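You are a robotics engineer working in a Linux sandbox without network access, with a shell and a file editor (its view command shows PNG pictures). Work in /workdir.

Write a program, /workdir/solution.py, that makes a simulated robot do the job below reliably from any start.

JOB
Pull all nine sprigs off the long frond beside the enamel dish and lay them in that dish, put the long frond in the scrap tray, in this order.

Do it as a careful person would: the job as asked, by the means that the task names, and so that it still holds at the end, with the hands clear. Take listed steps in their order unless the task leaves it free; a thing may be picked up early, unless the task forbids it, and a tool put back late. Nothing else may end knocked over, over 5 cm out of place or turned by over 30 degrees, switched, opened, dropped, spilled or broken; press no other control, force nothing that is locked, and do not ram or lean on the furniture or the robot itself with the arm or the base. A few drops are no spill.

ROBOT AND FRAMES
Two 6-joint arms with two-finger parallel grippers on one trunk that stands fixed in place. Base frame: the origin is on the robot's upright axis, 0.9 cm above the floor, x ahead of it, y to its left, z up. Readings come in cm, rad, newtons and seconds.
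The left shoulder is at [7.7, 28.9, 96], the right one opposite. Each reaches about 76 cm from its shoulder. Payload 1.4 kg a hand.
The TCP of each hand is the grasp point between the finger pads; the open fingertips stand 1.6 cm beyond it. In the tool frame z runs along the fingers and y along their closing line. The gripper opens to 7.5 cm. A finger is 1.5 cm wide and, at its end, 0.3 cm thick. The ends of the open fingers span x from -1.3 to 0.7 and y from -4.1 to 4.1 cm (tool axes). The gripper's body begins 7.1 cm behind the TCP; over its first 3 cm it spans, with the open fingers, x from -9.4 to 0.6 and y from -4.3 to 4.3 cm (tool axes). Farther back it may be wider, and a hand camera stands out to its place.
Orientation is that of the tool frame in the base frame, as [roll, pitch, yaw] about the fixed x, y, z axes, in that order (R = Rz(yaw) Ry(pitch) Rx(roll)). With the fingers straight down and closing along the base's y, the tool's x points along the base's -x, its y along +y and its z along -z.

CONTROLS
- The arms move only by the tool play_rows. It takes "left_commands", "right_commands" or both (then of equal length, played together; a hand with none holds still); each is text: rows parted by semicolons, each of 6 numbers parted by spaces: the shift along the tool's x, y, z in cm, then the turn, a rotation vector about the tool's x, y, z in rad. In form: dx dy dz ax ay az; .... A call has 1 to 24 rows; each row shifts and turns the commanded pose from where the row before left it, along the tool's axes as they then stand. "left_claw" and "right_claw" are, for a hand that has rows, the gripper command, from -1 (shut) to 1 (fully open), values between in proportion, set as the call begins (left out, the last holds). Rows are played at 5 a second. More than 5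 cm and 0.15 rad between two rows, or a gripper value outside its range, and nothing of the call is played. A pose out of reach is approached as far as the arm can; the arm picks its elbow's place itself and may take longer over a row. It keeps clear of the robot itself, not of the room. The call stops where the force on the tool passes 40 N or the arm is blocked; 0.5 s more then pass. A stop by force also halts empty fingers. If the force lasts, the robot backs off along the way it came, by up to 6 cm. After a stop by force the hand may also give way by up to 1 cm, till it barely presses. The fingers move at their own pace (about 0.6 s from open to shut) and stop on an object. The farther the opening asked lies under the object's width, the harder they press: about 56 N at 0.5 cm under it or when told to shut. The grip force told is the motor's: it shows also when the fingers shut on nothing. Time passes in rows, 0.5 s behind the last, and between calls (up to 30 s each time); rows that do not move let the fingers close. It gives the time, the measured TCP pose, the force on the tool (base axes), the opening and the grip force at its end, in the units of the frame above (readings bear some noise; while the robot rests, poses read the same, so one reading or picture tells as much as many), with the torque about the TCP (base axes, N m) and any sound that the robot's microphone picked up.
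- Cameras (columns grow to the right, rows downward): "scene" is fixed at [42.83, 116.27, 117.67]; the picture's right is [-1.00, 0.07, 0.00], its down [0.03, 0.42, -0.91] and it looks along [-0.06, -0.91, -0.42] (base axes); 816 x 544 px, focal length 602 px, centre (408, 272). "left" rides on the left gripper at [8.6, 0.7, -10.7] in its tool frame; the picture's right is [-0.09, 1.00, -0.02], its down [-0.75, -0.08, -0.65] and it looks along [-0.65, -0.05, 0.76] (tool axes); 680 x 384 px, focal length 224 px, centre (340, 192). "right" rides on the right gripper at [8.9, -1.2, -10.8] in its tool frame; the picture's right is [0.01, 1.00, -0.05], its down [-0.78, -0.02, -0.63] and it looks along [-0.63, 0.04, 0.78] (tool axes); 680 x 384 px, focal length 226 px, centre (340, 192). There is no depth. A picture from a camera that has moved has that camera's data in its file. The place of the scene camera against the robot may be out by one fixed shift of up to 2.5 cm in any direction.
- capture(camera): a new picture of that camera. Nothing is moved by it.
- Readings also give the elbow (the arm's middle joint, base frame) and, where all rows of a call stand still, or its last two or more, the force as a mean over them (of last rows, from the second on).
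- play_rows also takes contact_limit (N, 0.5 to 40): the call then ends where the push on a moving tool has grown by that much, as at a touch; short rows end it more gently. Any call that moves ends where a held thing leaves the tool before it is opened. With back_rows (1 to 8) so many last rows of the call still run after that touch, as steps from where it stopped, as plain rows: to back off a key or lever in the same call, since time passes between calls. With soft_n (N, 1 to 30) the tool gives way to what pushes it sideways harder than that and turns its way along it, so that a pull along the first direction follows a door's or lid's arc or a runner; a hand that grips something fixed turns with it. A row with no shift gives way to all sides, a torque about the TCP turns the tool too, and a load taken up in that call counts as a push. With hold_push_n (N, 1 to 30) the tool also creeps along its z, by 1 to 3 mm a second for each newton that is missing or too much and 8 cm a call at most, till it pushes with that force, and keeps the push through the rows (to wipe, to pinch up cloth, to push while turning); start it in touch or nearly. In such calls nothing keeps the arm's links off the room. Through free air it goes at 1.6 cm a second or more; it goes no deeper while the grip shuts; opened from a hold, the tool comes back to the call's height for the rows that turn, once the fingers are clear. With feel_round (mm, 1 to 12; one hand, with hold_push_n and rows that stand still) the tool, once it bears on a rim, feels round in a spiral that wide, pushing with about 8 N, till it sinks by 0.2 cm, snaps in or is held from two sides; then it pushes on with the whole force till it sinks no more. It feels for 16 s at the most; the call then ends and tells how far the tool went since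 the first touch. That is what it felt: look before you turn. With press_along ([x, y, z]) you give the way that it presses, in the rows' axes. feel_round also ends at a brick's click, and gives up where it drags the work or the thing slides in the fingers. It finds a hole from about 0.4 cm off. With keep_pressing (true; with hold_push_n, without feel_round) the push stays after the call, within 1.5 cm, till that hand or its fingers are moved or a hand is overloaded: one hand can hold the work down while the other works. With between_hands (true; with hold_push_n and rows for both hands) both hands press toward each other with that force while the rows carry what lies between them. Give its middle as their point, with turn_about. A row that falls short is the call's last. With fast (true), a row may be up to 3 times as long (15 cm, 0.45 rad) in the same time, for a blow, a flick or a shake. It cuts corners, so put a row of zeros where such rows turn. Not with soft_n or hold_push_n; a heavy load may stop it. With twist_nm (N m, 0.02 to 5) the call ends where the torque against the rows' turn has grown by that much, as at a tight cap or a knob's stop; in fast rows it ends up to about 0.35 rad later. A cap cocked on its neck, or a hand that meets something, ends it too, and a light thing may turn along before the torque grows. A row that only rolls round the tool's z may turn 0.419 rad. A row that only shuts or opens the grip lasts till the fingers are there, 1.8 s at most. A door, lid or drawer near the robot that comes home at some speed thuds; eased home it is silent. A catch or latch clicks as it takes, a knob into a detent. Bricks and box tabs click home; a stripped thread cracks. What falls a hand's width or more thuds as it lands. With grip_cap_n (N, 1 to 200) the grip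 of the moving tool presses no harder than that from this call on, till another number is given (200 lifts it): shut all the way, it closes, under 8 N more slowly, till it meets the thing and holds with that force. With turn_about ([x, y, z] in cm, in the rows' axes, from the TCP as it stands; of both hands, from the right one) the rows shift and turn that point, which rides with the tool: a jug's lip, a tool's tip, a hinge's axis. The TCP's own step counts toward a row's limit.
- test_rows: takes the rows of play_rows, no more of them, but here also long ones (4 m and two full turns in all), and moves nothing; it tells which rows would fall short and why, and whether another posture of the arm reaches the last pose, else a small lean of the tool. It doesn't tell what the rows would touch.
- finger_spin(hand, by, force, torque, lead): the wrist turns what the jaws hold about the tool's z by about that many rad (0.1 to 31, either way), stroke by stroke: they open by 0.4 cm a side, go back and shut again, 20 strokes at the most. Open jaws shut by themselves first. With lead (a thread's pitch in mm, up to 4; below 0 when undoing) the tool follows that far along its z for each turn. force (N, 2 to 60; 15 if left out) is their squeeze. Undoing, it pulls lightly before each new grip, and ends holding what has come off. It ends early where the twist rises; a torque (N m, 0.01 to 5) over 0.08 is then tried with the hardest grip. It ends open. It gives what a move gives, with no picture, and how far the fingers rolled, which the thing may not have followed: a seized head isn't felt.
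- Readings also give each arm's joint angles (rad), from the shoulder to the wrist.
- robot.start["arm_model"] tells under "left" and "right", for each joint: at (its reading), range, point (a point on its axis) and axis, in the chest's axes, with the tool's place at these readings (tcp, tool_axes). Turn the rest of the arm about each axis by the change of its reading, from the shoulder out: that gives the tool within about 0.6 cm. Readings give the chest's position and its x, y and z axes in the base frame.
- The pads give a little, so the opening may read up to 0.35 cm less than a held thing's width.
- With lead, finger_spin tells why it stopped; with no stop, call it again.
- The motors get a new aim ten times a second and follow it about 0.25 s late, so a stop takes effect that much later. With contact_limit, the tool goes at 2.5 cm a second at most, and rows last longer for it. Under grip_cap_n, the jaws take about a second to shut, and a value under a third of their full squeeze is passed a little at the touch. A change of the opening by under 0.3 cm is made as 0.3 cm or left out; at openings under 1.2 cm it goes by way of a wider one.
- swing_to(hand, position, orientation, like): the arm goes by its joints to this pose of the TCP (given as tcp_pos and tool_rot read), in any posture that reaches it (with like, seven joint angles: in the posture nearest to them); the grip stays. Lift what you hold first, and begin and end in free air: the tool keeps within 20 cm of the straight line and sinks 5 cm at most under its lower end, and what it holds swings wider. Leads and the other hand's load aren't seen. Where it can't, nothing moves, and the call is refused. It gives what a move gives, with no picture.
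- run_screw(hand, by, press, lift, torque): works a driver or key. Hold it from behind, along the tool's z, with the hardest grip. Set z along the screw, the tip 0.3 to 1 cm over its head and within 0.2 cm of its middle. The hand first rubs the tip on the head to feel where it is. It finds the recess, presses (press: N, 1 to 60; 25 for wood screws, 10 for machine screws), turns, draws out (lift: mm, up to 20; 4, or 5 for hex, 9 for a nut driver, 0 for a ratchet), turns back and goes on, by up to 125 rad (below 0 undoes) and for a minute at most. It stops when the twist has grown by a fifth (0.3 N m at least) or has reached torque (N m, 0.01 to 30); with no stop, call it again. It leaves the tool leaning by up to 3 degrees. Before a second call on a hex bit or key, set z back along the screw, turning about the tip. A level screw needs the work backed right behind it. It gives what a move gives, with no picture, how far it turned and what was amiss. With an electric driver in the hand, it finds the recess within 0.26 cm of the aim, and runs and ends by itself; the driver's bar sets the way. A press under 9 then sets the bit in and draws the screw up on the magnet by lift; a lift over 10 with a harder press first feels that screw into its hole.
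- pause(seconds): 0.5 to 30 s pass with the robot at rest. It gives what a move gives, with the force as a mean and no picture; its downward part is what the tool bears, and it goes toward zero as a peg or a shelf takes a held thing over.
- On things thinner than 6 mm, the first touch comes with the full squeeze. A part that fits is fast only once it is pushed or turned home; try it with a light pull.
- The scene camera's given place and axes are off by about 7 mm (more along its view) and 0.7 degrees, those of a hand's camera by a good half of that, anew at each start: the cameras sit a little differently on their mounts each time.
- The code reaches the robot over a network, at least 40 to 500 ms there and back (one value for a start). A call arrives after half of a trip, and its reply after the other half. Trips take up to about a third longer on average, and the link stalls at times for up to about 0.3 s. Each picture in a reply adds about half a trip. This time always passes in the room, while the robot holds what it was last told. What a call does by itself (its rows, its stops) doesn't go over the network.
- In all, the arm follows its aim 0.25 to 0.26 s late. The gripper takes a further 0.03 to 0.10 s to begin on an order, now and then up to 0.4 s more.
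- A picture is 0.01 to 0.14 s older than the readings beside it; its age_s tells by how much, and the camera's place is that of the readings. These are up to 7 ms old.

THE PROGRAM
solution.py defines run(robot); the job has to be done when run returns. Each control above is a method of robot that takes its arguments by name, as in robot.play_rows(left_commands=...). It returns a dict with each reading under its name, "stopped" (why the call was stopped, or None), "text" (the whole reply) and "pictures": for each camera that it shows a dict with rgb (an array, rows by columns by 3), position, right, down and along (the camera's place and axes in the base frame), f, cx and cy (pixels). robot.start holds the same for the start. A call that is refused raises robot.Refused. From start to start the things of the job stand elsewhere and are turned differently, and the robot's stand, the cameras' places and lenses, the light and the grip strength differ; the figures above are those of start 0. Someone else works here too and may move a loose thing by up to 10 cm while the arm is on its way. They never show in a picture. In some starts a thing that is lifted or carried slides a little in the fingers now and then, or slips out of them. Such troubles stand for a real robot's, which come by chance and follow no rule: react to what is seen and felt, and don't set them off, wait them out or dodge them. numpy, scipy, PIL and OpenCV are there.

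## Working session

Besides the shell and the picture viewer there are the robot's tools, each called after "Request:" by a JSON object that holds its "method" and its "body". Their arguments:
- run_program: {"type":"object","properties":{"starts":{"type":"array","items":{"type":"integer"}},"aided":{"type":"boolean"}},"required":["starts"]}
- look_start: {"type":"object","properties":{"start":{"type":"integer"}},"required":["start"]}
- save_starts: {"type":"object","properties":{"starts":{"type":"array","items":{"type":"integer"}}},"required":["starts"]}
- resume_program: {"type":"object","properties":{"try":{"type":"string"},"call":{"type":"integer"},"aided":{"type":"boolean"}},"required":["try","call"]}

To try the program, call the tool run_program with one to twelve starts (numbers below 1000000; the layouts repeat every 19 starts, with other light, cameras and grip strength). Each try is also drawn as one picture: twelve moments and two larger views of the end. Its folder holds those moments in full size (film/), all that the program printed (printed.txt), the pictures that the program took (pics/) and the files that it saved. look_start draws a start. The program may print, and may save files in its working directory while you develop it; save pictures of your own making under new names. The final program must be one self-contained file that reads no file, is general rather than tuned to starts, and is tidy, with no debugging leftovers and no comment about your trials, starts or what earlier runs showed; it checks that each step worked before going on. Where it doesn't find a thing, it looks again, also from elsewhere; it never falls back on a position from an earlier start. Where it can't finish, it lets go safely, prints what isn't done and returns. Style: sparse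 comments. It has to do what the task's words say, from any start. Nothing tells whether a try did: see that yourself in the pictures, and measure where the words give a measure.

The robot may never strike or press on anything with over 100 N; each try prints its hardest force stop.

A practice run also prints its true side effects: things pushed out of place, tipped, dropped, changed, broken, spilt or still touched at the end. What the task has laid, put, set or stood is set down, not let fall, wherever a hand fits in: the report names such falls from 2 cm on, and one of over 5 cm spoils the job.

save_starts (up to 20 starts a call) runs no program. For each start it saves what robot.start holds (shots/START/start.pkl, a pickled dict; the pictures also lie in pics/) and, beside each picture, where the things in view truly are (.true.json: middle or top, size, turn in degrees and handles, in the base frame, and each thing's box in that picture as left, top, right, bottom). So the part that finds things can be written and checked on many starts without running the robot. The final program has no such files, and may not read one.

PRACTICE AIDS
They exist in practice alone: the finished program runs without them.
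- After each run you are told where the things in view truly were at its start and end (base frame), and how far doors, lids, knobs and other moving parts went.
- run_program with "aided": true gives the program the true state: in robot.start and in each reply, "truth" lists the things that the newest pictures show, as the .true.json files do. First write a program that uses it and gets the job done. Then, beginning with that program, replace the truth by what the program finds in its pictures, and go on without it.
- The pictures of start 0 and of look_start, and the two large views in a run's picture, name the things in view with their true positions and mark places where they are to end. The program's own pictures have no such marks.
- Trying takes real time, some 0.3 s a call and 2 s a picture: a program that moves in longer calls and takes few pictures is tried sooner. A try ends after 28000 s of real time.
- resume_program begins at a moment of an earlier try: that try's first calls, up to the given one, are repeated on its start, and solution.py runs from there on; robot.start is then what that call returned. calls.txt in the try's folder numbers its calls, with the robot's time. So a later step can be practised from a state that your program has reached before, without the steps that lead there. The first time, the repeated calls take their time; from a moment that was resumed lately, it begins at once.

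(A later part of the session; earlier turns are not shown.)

```bash
cd /workdir; wc -l parts/*; cat parts/p6*
```

```text
  236 parts/p1_geom.py
  262 parts/p2_arm.py
  211 parts/p3_vessel.py
  315 parts/p4_frond.py
  250 parts/p5_plan.py
  590 parts/p6_job.py
 1864 total
# ---------------------------------------------------------------- the job

SPRIG_PULL = 2.4
# How far the frond may be from its expected pose: along, across, up; roll, pitch, yaw.
SLIGHT_DOUBT = np.array([0.8, 0.8, 0.5, 0.05, 0.03, 0.04])
WIDE_DOUBT = np.array([2.0, 2.0, 2.0, 0.15, 0.1, 0.1])
# Which of these a picture of the bare stem can tell.
FROM_ABOVE, FROM_BEHIND, FROM_ASIDE = np.maximum([[1, 1, 0, 0, 0, 1], [0, 1, 0, 0, 0, 1], [1, 1, 0, 0, 1, 0]], 0.02)
MOST_STEPS, MOST_SETBACKS_IN_A_ROW, MOST_TRIES, MOST_SEARCHES = 70, 5, 3, 6


class Job:
    def __init__(self, robot):
        self.left, self.right = Arm(robot, "left"), Arm(robot, "right")
        self.left.other, self.right.other = self.right, self.left
        self.site = Site()
        self.dish, self.tray = self.site.dish, self.site.tray
        self.frond = self.holder = self.placing = self.seat = self.load = None
        self.attached, self.tried_grasps = list(range(len(SPRIG_ROOTS))), []
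        self.tries, self.times_missed = np.zeros((2, len(SPRIG_ROOTS)))
        self.laid = self.setbacks = self.searches = 0
        self.located = self.gathered = False

    @property
    def bench(self):
        return self.dish.pose.p[2]

    @property
    def frond_pose(self):
        """While a hand holds the frond, its placing is kept in that hand's frame."""
        return self.holder.pose @ self.placing if self.holder else self.placing

    @property
    def scrapped(self):
        if self.holder or not (self.gathered and self.located):
            return False
        ends = (self.tray.pose.inverse @ self.placing)(STEM_ENDS)
        return self.tray.edge_distance(ends).max() < 0 and ends[:, 2].max() < self.tray.height / 2

    def set_frond(self, pose, holder):
        self.holder, self.placing = holder, holder.pose.inverse @ pose if holder else pose

    def check_hold(self):
        if self.holder and self.holder.empty:
            self.set_frond(self.holder.last_full @ self.placing, None)
            raise Setback("the frond slipped out of the hand")

    # ---- finding things

    def find_dish(self):
        arm, heights = self.left, (71, 73, 75, 77, 79)
        pose = None if self.setbacks else self.dish.find(arm.look(), heights)
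        for y in (10, 35, -10):
            pose = pose or self.dish.find(arm.look_at([45, y, 75], 0, 36), heights)
        if pose is None:
            raise Setback("the dish wasn't found")
        views = arm.calibrate([arm.look_at(pose.p, yaw, height + 2 * self.setbacks)
                               for yaw, height in ((-0.7, 26), (0, 30), (0.5, 26))])
        poses = [self.dish.find(view, heights) for view in views]
        if None in poses:
            raise Setback("the dish wasn't seen from every side")
        skew, self.dish.pose = wrist_skew(views, poses)
        arm.skew = arm.skew + skew
        self.dish.bench = self.tray.bench = self.bench
        note("dish", truth_error(self.dish.pose, name="enamel dish"))  #dbg

    def find_tray(self):
        arm, height = self.left, 30 + 2 * self.setbacks
        for beyond in (41, 52, 30):
            self.tray.pose = self.tray.find(arm.look_at(self.dish.pose.p + [0, beyond, 0], 0, height + 3), [self.bench])
            if self.tray.pose and self.tray.follow(arm.look_at(self.tray.pose.p, self.tray.pose.yaw - np.pi / 2, height)):
                note("tray", truth_error(self.tray.pose, name="scrap tray"))  #dbg
                return
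        self.tray.pose = None
        raise Setback("the scrap tray wasn't found")

    def search_frond(self, near):
        """Rough pose of the lying frond, and the arm that looks at it."""
        for aside in (0, -13, 13, -30, 30):
            spot = lifted(near[:2] + [0, aside], self.bench)
            arm = self.left if spot[1] > 0 and self.frond else self.right
            if abs(arm.other.pose.p[1] - spot[1]) < 35:
                arm.other.park(self.bench + 20)
            view = arm.look_at(spot, 0, 30 + 2 * self.setbacks, 0.4)
            if self.frond:
                self.follow_nearer_vessel(view)
            self.dish.mark_clutter(view)
            rough = spot_frond(view, spot, self.attached, self.placing and self.placing.yaw)
            if rough:
                return rough, arm
        raise Setback("the frond wasn't found")

    def learn_frond(self):
        rough, arm = self.search_frond(self.dish.pose.p - [0, 40, 0])
        middle = rough([18, 0, 0])
        rough = spot_frond(arm.look_at(middle, rough.yaw - 1.0, 28), middle, self.attached)
        if rough is None:
            raise Setback("the frond wasn't found")
        stations = ((0, (5, 16, 26, 36)), (-np.pi / 2, (31, 13)), (-np.pi, (35, 25, 15, 4)))
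        views = [arm.look_at(rough([along, 0, 0]), rough.yaw + turn, 20, 0.4)
                 for turn, places in stations for along in places]
        self.frond = Frond(arm.calibrate(views), rough)
        arm.skew = arm.skew + self.frond.skew
        self.set_frond(self.frond.pose, None)
        self.located = True
        row = self.tray.pose.p - middle
        self.site.strip = Pose.level(self.dish.pose.p, np.arctan2(row[1], row[0]))
        self.site.near_end = self.site.strip.inverse(self.frond.pose.p)[0]
        note("learnt", truth_error(self.frond.pose))  #dbg

    def locate_frond(self):
        self.placing, arm = self.search_frond(self.placing(STEM_MIDDLE))
        view = arm.look_at(self.placing(STEM_MIDDLE), self.placing.yaw % np.pi - np.pi / 2, 26)
        self.follow_nearer_vessel(view)
        for _ in range(2):
            if self.attached:
                self.sight_frond(view, WIDE_DOUBT)
            else:
                self.sight_stem(view, WIDE_DOUBT * FROM_ABOVE)
                self.placing = self.site.resting_pose(self.placing)
        self.located = True
        note("located", truth_error(self.placing), "in tray frame", (self.tray.pose.inverse @ self.placing)([[0, 0, 0], [33, 0, 0]]).ravel(), "tray", truth_error(self.tray.pose, name="scrap tray"))  #dbg

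    def sight(self, view, doubt, guesses, least_fit):
        """Bring the frond's pose up to date from a picture; guesses are lists of the sprigs that it may have."""
        self.check_hold()
        about = self.placing.inverse(FINGERTIP) if self.holder else STEM_MIDDLE
        for sprigs in guesses:
            pose, fit = self.frond.track(view, self.frond_pose, sprigs, about, doubt)
            note("    sight", fit, "x", self.frond.last[0][:3], np.degrees(self.frond.last[0][3:]).round(1), truth_error(pose), "tilt", np.degrees(pose.R[2, :2]).round(1))  #dbg
            if fit > least_fit:
                return self.set_frond(pose, self.holder)
        raise Setback("the frond isn't where it was expected")

    def sight_stem(self, view, doubt):
        self.dish.mark_clutter(view)
        self.sight(view, doubt, [[]], 0.55)

    def sight_frond(self, view, doubt=SLIGHT_DOUBT, least_fit=0.6):
        self.dish.mark_clutter(view)
        guesses = [self.attached] + [self.sprigs_seen(view)] * bool(self.holder)
        self.sight(view, doubt * (1 if guesses[-1] else FROM_ABOVE), guesses, least_fit)
        seen = self.sprigs_seen(view)
        self.times_missed += 1
        self.times_missed[seen] = 0
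        popped_unasked = self.left.pops + len(self.attached) > len(SPRIG_ROOTS)
        in_doubt = [sprig for sprig in self.attached if self.times_missed[sprig] < 3 and not popped_unasked]
        if seen != self.attached: note("ATTACHED", self.attached, "->", seen, in_doubt, self.frond.leafiness(view, self.frond_pose))  #dbg
        self.attached = sorted({*seen, *in_doubt})

    def sprigs_seen(self, view):
        return [sprig for sprig, leafy in enumerate(self.frond.leafiness(view, self.frond_pose))
                if (not leafy < 0.1 if sprig in self.attached else leafy > 0.25 and self.tries[sprig] < MOST_TRIES)]

    def follow_nearer_vessel(self, view):
        min(self.dish, self.tray, key=lambda vessel: np.linalg.norm(vessel.pose.p - view.tool.p)).follow(view)

    def follow_dish(self, arm, view):
        """Keep up with the dish; if it has gone from the picture, look from higher up."""
        if not self.dish.follow(view):
            for aside in (0, 12, -12):
                if self.dish.follow(arm.look_at(self.dish.pose.p + [0, aside, 0], 0, 28)):
                    raise Setback("the dish was moved")
            raise Setback("the dish wasn't found")

    def follow_tray(self, view):
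        view.count_as_hand(self.frond_pose(self.frond.outline([]) - STEM_RADIUS * UP), 0.7)
        return self.tray.follow(view)

    def survey(self):
        """Draw the frond back, and look over it and the dish from above."""
        self.draw_back()
        view = self.left.look_at(self.dish.pose([-15, 1, 0]), self.site.strip.yaw - 1.7, 33, 0.44)
        self.follow_dish(self.left, view)
        self.dish.take_stock(view)
        self.check_hold()
        try:
            self.sight_frond(view)
        except Setback:
            if self.setbacks < 1 and self.attached:
                self.sight_frond(self.holder.look(), WIDE_DOUBT)
                self.sight_frond(view)
            elif len(self.attached) > 2:
                raise
        return view

    # ---- handling the frond

    def line_up(self, arm, grasp, above, within):
        """Bring the hand to a height over a grasp on the frond, by its own camera."""
        goal = (self.frond_pose @ grasp.tool).shifted(above * UP)
        # A lying frond may have been pushed along, so that one pair of sprigs passes for the next.
        least_fit = 0.86 - 0.04 * self.setbacks if self.attached and not self.holder else 0.6
        for allowed in within * np.linspace(1, 2, 5):
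            arm.settle(goal, within=0.68 * within)
            if arm is self.left and grasp.width < 1:
                self.sight_stem(arm.look(), SLIGHT_DOUBT * FROM_BEHIND)
            else:
                self.sight_frond(arm.look(), least_fit=least_fit)
            goal = (self.frond_pose @ grasp.tool).shifted(above * UP)
            miss = goal.inverse(arm.pose(FINGERTIP)) - FINGERTIP
            note("   line_up", above, miss, np.degrees(rotvec(goal.R.T @ arm.pose.R)).round(1))  #dbg
            if abs(miss[1]) < allowed and np.linalg.norm(miss) < 2.5 * allowed:
                return goal
        raise Setback(f"the {arm.side} hand didn't come into line")

    def close_in(self, arm, grasp, above=0.0):
        expected = self.frond_pose(grasp.tips)
        goal = self.line_up(arm, grasp, APPROACH_HEIGHT - above, 0.6)
        droop = (expected - self.frond_pose(grasp.tips))[2]
        if self.holder and droop > 0.6:
            self.holder.shift(droop * UP)
            goal = self.line_up(arm, grasp, APPROACH_HEIGHT, 0.6)
        arm.settle(goal, within=0.2, tries=2)
        self.line_up(arm, grasp, above, 0.15)

    def grip_stem(self, arm):
        pose = self.frond_pose
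        if not 0.1 < arm.grip(FIRST_STEM_GRIP) < 1.0:
            raise Setback(f"the {arm.side} hand missed the stem")
        note("   width", arm.opening)  #dbg
        return pose

    def pick_up_frond(self):
        pose, self.located = self.frond_pose, False
        options = [(grasp.cost + 10, self.right, grasp) for grasp in butt_grasps()]
        if not self.attached:
            options += [(grasp.cost + 5 * (not self.site.is_clear((pose @ grasp.tool).shifted(UP), grasp.opening)),
                         self.left, grasp) for grasp in middle_grasps() if self.left.slack(pose @ grasp.tool) > 0
                        and self.site.plan_scrapping(self.left, grasp.tool)]
        options = [(cost, arm, grasp) for cost, arm, grasp in options if arm.slack((pose @ grasp.tool).shifted(2 * UP)) > 0.03]
        if not options:
            raise Setback("the frond is out of reach")
        _, arm, grasp = min(options, key=lambda option: option[0])
        note("pick", arm.side, grasp.tips, grasp.tool.R[:, 2])  #dbg
        if np.linalg.norm(arm.other.pose.p - pose(grasp.tips)) < 45:
            arm.other.park(self.bench + 20)
        arm.move((pose @ grasp.tool).shifted(6 * UP))
        arm.open(grasp.opening)
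        self.close_in(arm, grasp, 0.4)
        arm.touch_down((self.frond_pose @ grasp.tool).p[2] - 0.6)
        self.set_frond(self.grip_stem(arm), arm)
        self.seat = grasp.tool
        tip_up = -0.03 * bool(self.attached) * pose.R[:, 1]
        arm.move(arm.aim.turned(tip_up, arm.aim(FINGERTIP)).shifted(1.5 * UP), 3)
        arm.grip(STEM_GRIP)
        arm.shift(max(self.bench + CARRY_HEIGHT - self.frond_pose(grasp.tips * [1, 0, 0])[2], 0) * UP)
        self.sight_frond(arm.look())

    def carry_frond(self, pose):
        """Level the frond at the new height where it is, then take it there; going ahead, its tip is kept high."""
        now, hold = self.frond_pose, self.placing.inverse
        level = Pose.level(lifted(now.p[:2], pose.p[2]), now.yaw)
        if now([[0, 0, 0], [STEM_LENGTH, 8, 0], [STEM_LENGTH, -8, 0]])[:, 2].min() < pose.p[2] - 0.7:
            self.holder.settle(level @ hold, within=0.3, tries=2)
        if now.inverse(pose.p)[0] > 2:
            raised = Pose(0.6 * UP, rot([0, -0.06, 0])) @ hold
            self.holder.move(pose @ raised, 12, [level @ raised] * 2)
        self.holder.settle(pose @ hold, 12, within=0.3, tries=2)

    def draw_back(self, through=None):
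        """Take the frond away from the dish; given a spot, the stem keeps running through that."""
        if self.holder is not self.right:
            return
        now, hold = self.frond_pose, self.placing.inverse
        spots = [self.dish.pose([-17, 0, 0])] + [through] * (through is not None)
        rest = self.site.plan_rest(self.holder, hold, spots)
        if through is not None:
            way = [Pose.level(butt, np.arctan2(*(through - butt)[1::-1])) @ hold
                   if np.linalg.norm(through - butt) < STEM_LENGTH + 6 else rest @ hold
                   for butt in np.linspace(now.p, rest.p, 11)[1:]]
            self.holder.move(way[-1], 12, [tool for tool in way if np.linalg.norm(tool.p - way[-1].p) > 1])
        elif np.linalg.norm(rest.p - now.p) > 4:
            self.carry_frond(rest)

    def plan_meeting(self, grasps, pull=None):
        return self.site.plan_meeting(self.holder, self.placing, self.seat, grasps, self.frond.outline(self.attached), pull)

    def meet(self, pose, grasp):
        """Bring the frond to a pose and the free hand over the grasp; who makes room goes first."""
        arm = self.holder.other
        note("MEET", arm.side, self.attached[-1:], "cost", grasp.cost, "at", self.dish.pose.inverse(pose(grasp.tips)), np.degrees(pose.yaw), "tips", grasp.tips, np.degrees(hand_yaw(grasp.tool)), grasp.tool.R[2, :2], "w", grasp.width, grasp.opening)  #dbg
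        nearing = ((pose @ self.placing.inverse).p - self.holder.pose.p) @ (arm.pose.p - self.holder.pose.p) > 0
        tool = pose @ grasp.tool
        over_tip = None
        if arm is self.left and grasp.width < 1:
            over_tip = arm.viewpoint(pose([STEM_LENGTH, 0, 0]), hand_yaw(tool), 23)
            beside = pose([STEM_LENGTH - 5, 6, 2])
            tool = hand_at(beside, min(pose.yaw - np.pi / 2, arm.bearing(beside) + 1.4), 0.6)
        if not nearing:
            self.carry_frond(pose)
        arm.settle(tool.shifted(7 * UP), 16, within=1.0, tries=1)
        arm.open(grasp.opening)
        if nearing:
            self.carry_frond(pose)
        if over_tip:
            self.sight_stem(arm.look(), WIDE_DOUBT * FROM_ASIDE)
            # Coming from the same side to the look and to the grasp takes up the joints' play alike.
            arm.move(over_tip, via=[over_tip.shifted(4 * pose.R[:, 0])])
            self.sight_stem(arm.look(), WIDE_DOUBT * FROM_ABOVE)
        self.close_in(arm, grasp)

    def hand_over(self, grasps):
        giver, taker = self.holder, self.holder.other
        plan = self.plan_meeting(grasps)
        if plan is None:
            raise Setback("the hands can't meet on the stem")
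        _, pose, grasp = plan
        self.meet(pose, grasp)
        if self.setbacks:
            taker.shift(-0.7 * min(self.setbacks, 2) * UP)
        pose = self.grip_stem(taker)
        taker.grip(STEM_GRIP)
        self.set_frond(pose, taker)
        self.seat = grasp.tool
        giver.open(3)
        giver.shift(8 * np.sign((giver.pose.p - taker.pose.p) @ pose.R[:, 0]) * pose.R[:, 0] + 7 * UP, 8)

    def take_butt_back(self):
        self.hand_over(air_grasps([2.1], (-0.85, -0.7)))

    # ---- sprigs

    def pluck(self):
        self.survey()
        if not self.attached:
            return
        arm, sprig = self.left, self.attached[-1]
        hull, others = self.frond.hulls[sprig], self.frond.outline(self.attached[:-1])
        points = np.vstack([self.frond.leaves[sprig], lifted(SPRIG_ROOTS[sprig], STEM_RADIUS)])
        grasps = edge_grasps(points, SPRIG_DIRECTIONS[sprig], others,
                             (0.25, 0.4, 0.55), (0, -0.15, 0.15, -0.3, 0.3), (0, 0.2, 0.4))
        for grasp, tried in itertools.product(grasps, self.tried_grasps):
            grasp.cost += 1.5 * grasp.resembles(tried)
        plan = self.plan_meeting(grasps, SPRIG_PULL * SPRIG_DIRECTIONS[sprig])
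        note("plan", sprig, plan and plan[0])  #dbg
        steep_hold = self.placing.R[2, 0] < 0.6
        if sprig < 6 and steep_hold and (plan is None or plan[0] > (3.5 if sprig < 4 else 13)):
            bare = max(self.frond.hulls[i][:, 0].max() for i in self.attached) + 5
            return self.hand_over(air_grasps([min(bare + more, STEM_LENGTH - 1.5) for more in (0, 3, 6, 9)], (0.3, 0.5)))
        if plan is None:
            raise Setback("the hands can't meet at the next sprig")
        _, pose, grasp = plan
        self.tried_grasps.append(grasp)
        self.meet(pose, grasp)
        if sprig not in self.attached:
            raise Setback("the next sprig is no longer on the frond")
        outward = self.frond_pose.R @ SPRIG_DIRECTIONS[sprig]
        away = squared(arm.aim).shifted(SPRIG_PULL * outward)
        self.pull_off(sprig, grasp, outward)
        self.load = arm, grasp, hull
        arm.move(away, 6, [Pose(lifted(away.p[:2], arm.aim.p[2]), arm.aim.R)])
        self.tries[sprig] = MOST_TRIES
        self.draw_back(self.frond_pose(grasp.tips * [1, -0.4, 0]))

    def pull_off(self, sprig, grasp, outward):
        """Pinch the sprig and lift it; if it doesn't pop off then, draw the hands apart till it does."""
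        arm, pops = self.left, self.left.pops
        self.tries[sprig] += 1
        pulls = [(arm, 2 * UP), (arm, 3 * outward)] + [(self.holder, -1.5 * outward), (arm, UP / 2)] * 4
        done = 0  #dbg
        held = arm.pinch(grasp.width)
        width = arm.opening  #dbg
        for puller, pull in pulls:
            if arm.pops > pops or not held or arm.pushing or self.holder.pushing:
                break
            with contextlib.suppress(Setback):
                puller.shift(pull, 3)
            held = arm.pinch(grasp.width, SLACK_GRIP if arm.pops > pops else SPRIG_GRIP)
            done += 1  #dbg
        note("   PULL", sprig, round(np.degrees(hand_yaw(grasp.tool))), round(float(grasp.width), 1), locals().get("width"), arm.opening, done, arm.pops - pops)  #dbg
        if arm.pops > pops or (not held and self.tries[sprig] > 1):
            self.attached.remove(sprig)
        if arm.pops == pops or not held:
            arm.open(grasp.opening)
            raise Setback("no sprig came away in the fingers")

    def lay(self):
        arm, grasp, hull = self.load

        def check_load():
            if not arm.pinch(arm.opening, SLACK_GRIP):
                self.load = None
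                raise Setback("a sprig slipped out of the hand")

        check_load()
        self.draw_back()
        if self.holder is None:
            arm.other.park(self.bench + 20)
        place = self.site.plan_laying(arm, grasp, hull)
        if place is None:
            raise Setback("no place in the dish is within reach")
        note("  LAY", place(FINGERTIP), np.degrees(hand_yaw(self.dish.pose @ place)), place.R[2, 2])  #dbg
        planned = self.dish.pose @ place
        if self.dish.edge_distance(self.dish.pose.inverse(arm.pose.p)) > -3.5:
            arm.settle(hovering(squared(arm.aim), self.bench + CROSSING_HEIGHT), within=0.5, tries=1)
            arm.move(hovering(planned, self.bench + CROSSING_HEIGHT), 12)
        arm.settle(hovering(planned, self.bench + HOVER_HEIGHT), 12, within=0.6)
        self.follow_dish(arm, arm.look())
        tool = self.dish.pose @ place
        if np.linalg.norm(tool.p - planned.p) > 2.5:
            raise Setback("the dish was moved")
        arm.settle(hovering(tool, self.bench + HOVER_HEIGHT), within=0.35, tries=2)
        arm.shift((tool.p[2] - max(arm.aim.p[2], arm.pose.p[2])) * UP)
        check_load()
        note("   release", arm.pose.p - tool.p, arm.opening)  #dbg
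        self.load = None
        self.laid += 1
        arm.open(max(arm.opening, grasp.width) + RELEASE)
        arm.move(hovering(arm.aim, self.bench + CROSSING_HEIGHT), 5)
        arm.open(FULL_OPENING)
        arm.shift(4 * UP, 8)

    def gather(self):
        """Look for a sprig that has come to lie outside the dish, and pick it up."""
        if self.holder is self.left:
            self.bring_stem()
        arm = self.holder.other
        if arm is self.left:
            view = self.survey()
        else:
            view = arm.look_at(self.dish.pose.p, 0, 28, 0.42)
            self.follow_dish(arm, view)
        if self.attached:
            return
        leaves = self.site.stray_leaves(view, self.dish.pose([0 if arm is self.left else -11, 0, 0]), 21)
        for along in (-26, -46):
            if leaves is None and self.laid < len(SPRIG_ROOTS):
                spot = self.site.strip([along, 0, 0])
                view = arm.look_at(spot, 0, 28, 0.42) if arm is self.right else view
                leaves = self.site.stray_leaves(view, spot, 18)
        self.searches += 1
        if leaves is not None and self.searches < MOST_SEARCHES:
            if self.pick_up_sprig(arm, leaves):
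                return
            if arm is self.left:
                return self.take_stem_over()
        if leaves is not None:
            print("Not done: a sprig outside the dish couldn't be picked up.")
        self.gathered = True

    def pick_up_sprig(self, arm, leaves):
        """False if the arm can't reach it."""
        bench = Pose(self.bench * UP)
        rim = bench.inverse(self.dish.pose(self.dish.edge))
        facing = np.arctan2(*(self.dish.pose.p - leaves.mean(0))[1::-1])
        grasp = None
        for height in (10, 4.5, 4.5):
            view = arm.look() if grasp else arm.look_at(leaves.mean(0), facing, 24, 0.2)
            seen = self.site.stray_leaves(view, leaves.mean(0) * [1, 1, 0] + bench.p, 4)
            if seen is None and grasp is None:
                raise Setback("a loose sprig went out of sight")
            if seen is not None and (grasp is None or len(seen) > 0.75 * len(leaves)):
                leaves = seen
            points = bench.inverse(leaves)
            grasps = edge_grasps(points, UP, rim, (0, 0.25, 0.5), (0, -0.15, 0.15), (0, 0.5, 1.0))
            grasps = grasps or edge_grasps(points, UP, rim[:0], (0.25, 0.5), [0], [0])
            note("STRAY", arm.side, self.dish.pose.inverse(leaves.mean(0)), len(leaves), len(grasps))  #dbg
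            grasps.sort(key=lambda way: way.cost + (3 * np.abs(way.tool.R - grasp.tool.R).max() if grasp
                                                    else -np.cos(hand_yaw(way.tool) - facing)))
            grasp = next((way for way in grasps if arm.slack(bench @ way.tool) > 0.06
                          and self.site.is_clear((bench @ way.tool).shifted(3 * UP), way.opening)), None)
            if grasp is None:
                return False
            arm.open(grasp.opening)
            arm.settle((bench @ grasp.tool).shifted(height * UP), 12, within=0.3)
        tool = bench @ grasp.tool
        on_rim = self.dish.edge_distance(self.dish.pose.inverse(tool.p)) < 2.5
        arm.settle(tool.shifted((3.5 if on_rim else 1.2) * UP), within=0.3, tries=1)
        arm.touch_down(tool.p[2])
        if not arm.pinch(grasp.width + 0.7):
            raise Setback("the fingers shut on no sprig")
        self.load = arm, grasp, convex(leaves[:, :2])
        self.laid -= self.laid == len(SPRIG_ROOTS)
        arm.move(hovering(arm.aim, self.bench + CROSSING_HEIGHT), 6)
        return True

    # ---- the stem

    def take_stem_over(self):
        if self.setbacks > 1:
            self.survey()
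        grasps = air_grasps(STEM_LENGTH / 2 + np.arange(0, 10, 3), (0.3, 0.15, 0.45))
        self.hand_over([grasp for grasp in grasps if self.site.plan_scrapping(self.left, grasp.tool)])

    def bring_stem(self):
        """Carry the stem to where the camera sees the tray's near end; gives the tool's pose in the tray."""
        arm, hold, strip = self.left, self.placing.inverse, self.site.strip
        place = self.site.plan_scrapping(arm, hold)
        if place is None:
            raise Setback("the scrap tray is out of reach")
        self.right.park(self.bench + 20)
        short = (self.tray.pose @ place).shifted(strip.R @ [-14, 0, 4.6])
        if np.linalg.norm(short.p - arm.pose.p) > 3:
            arm.settle(Pose(lifted(arm.pose.p[:2], short.p[2]), arm.aim.R), within=0.4, tries=2)
        for along, yaw in ((-6, -np.pi / 2), (6, -0.5)):
            turning = strip @ Pose.level([along, 5, 0], yaw) @ upright(hold)
            if hand_yaw(turning) - hand_yaw(arm.pose) > 0.3 and strip.inverse(arm.pose.p)[0] < along:
                arm.move(Pose(lifted(turning.p[:2], short.p[2] + 0.4), turning.R), 12)
        arm.settle(short, 10, within=0.6, tries=1)
        self.check_hold()
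        return place

    def scrap_stem(self):
        arm, place = self.left, self.bring_stem()
        planned = self.tray.pose @ place
        if not self.follow_tray(arm.look()):
            spot = self.tray.pose([4 * self.setbacks - 6, 0, 0])
            if not self.follow_tray(arm.look_at(spot, self.tray.pose.yaw - 1.0, 34)):
                raise Setback("the scrap tray wasn't found")
            self.bring_stem()
        note("tray", truth_error(self.tray.pose, name="scrap tray"), "stem", truth_error(self.frond_pose))  #dbg
        tool = self.tray.pose @ place
        if np.linalg.norm(tool.p - planned.p) > 3:
            raise Setback("the scrap tray was moved")
        arm.settle(tool.shifted(4.6 * UP), 10, within=0.25)
        arm.settle(tool.shifted(0.4 * UP), within=0.3, tries=1)
        arm.touch_down(tool.p[2] - 0.3)
        note("stem", truth_error(self.frond_pose))  #dbg
        self.check_hold()
        self.set_frond(self.frond_pose, None)
        arm.open(2.0)
        arm.shift(8 * UP, 8)

    # ---- the order of work

    def next_step(self):
        if self.frond is None:
            return self.learn_frond if self.tray.pose else self.find_tray if self.dish.pose else self.find_dish
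        if self.load:
            return self.lay
        if self.holder is None:
            return self.pick_up_frond if self.located else self.locate_frond
        if self.attached:
            return self.pluck if self.holder is self.right else self.take_butt_back
        if not self.gathered:
            return self.gather
        return self.scrap_stem if self.holder is self.left else self.take_stem_over

    def back_off(self):
        for arm in (self.left, self.right):
            laden = self.load and self.load[0] is arm
            rise = self.bench + (6 if laden else 14) - arm.pose.p[2] if self.dish.pose else 0
            if arm is not self.holder and rise > 1:
                if not laden:
                    arm.open(max(arm.opening + 0.5, 2.5))
                arm.shift(rise * UP, 8)

    def work(self):
        for _ in range(MOST_STEPS):
            try:
                self.check_hold()
                if self.setbacks:
                    self.back_off()
                note("==", self.next_step().__name__)  #dbg
                self.next_step()()
                self.setbacks = 0
            except Setback as setback:
                note("SETBACK", setback)  #dbg
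                self.setbacks += 1
                if self.setbacks > MOST_SETBACKS_IN_A_ROW:
                    raise
            if self.scrapped:
                return
        raise Setback("too many steps had to be repeated")

    def let_go(self):
        """Set down whatever the hands hold, and take them clear."""
        self.back_off()
        with contextlib.suppress(Setback):
            self.draw_back()
        for arm in {self.holder, self.load and self.load[0]} - {None}:
            arm.shift(min(self.bench + 5.5 - arm.pose.p[2], 0) * UP)
            arm.touch_down(self.bench + 2)
            arm.open(arm.opening + 1.5)
        self.holder = self.load = None
        self.back_off()


def run(robot):
    job = Job(robot)
    STATE["job"] = job  #dbg
    try:
        job.work()
    except (Setback, robot.Refused) as trouble:
        note("FAILED", trouble)  #dbg
        sprigs = "" if job.gathered else "not all sprigs are in the dish, and "
        print(f"Not done: {sprigs}the frond isn't in the scrap tray ({trouble}).")
        with contextlib.suppress(Setback, robot.Refused):
            job.let_go()
```

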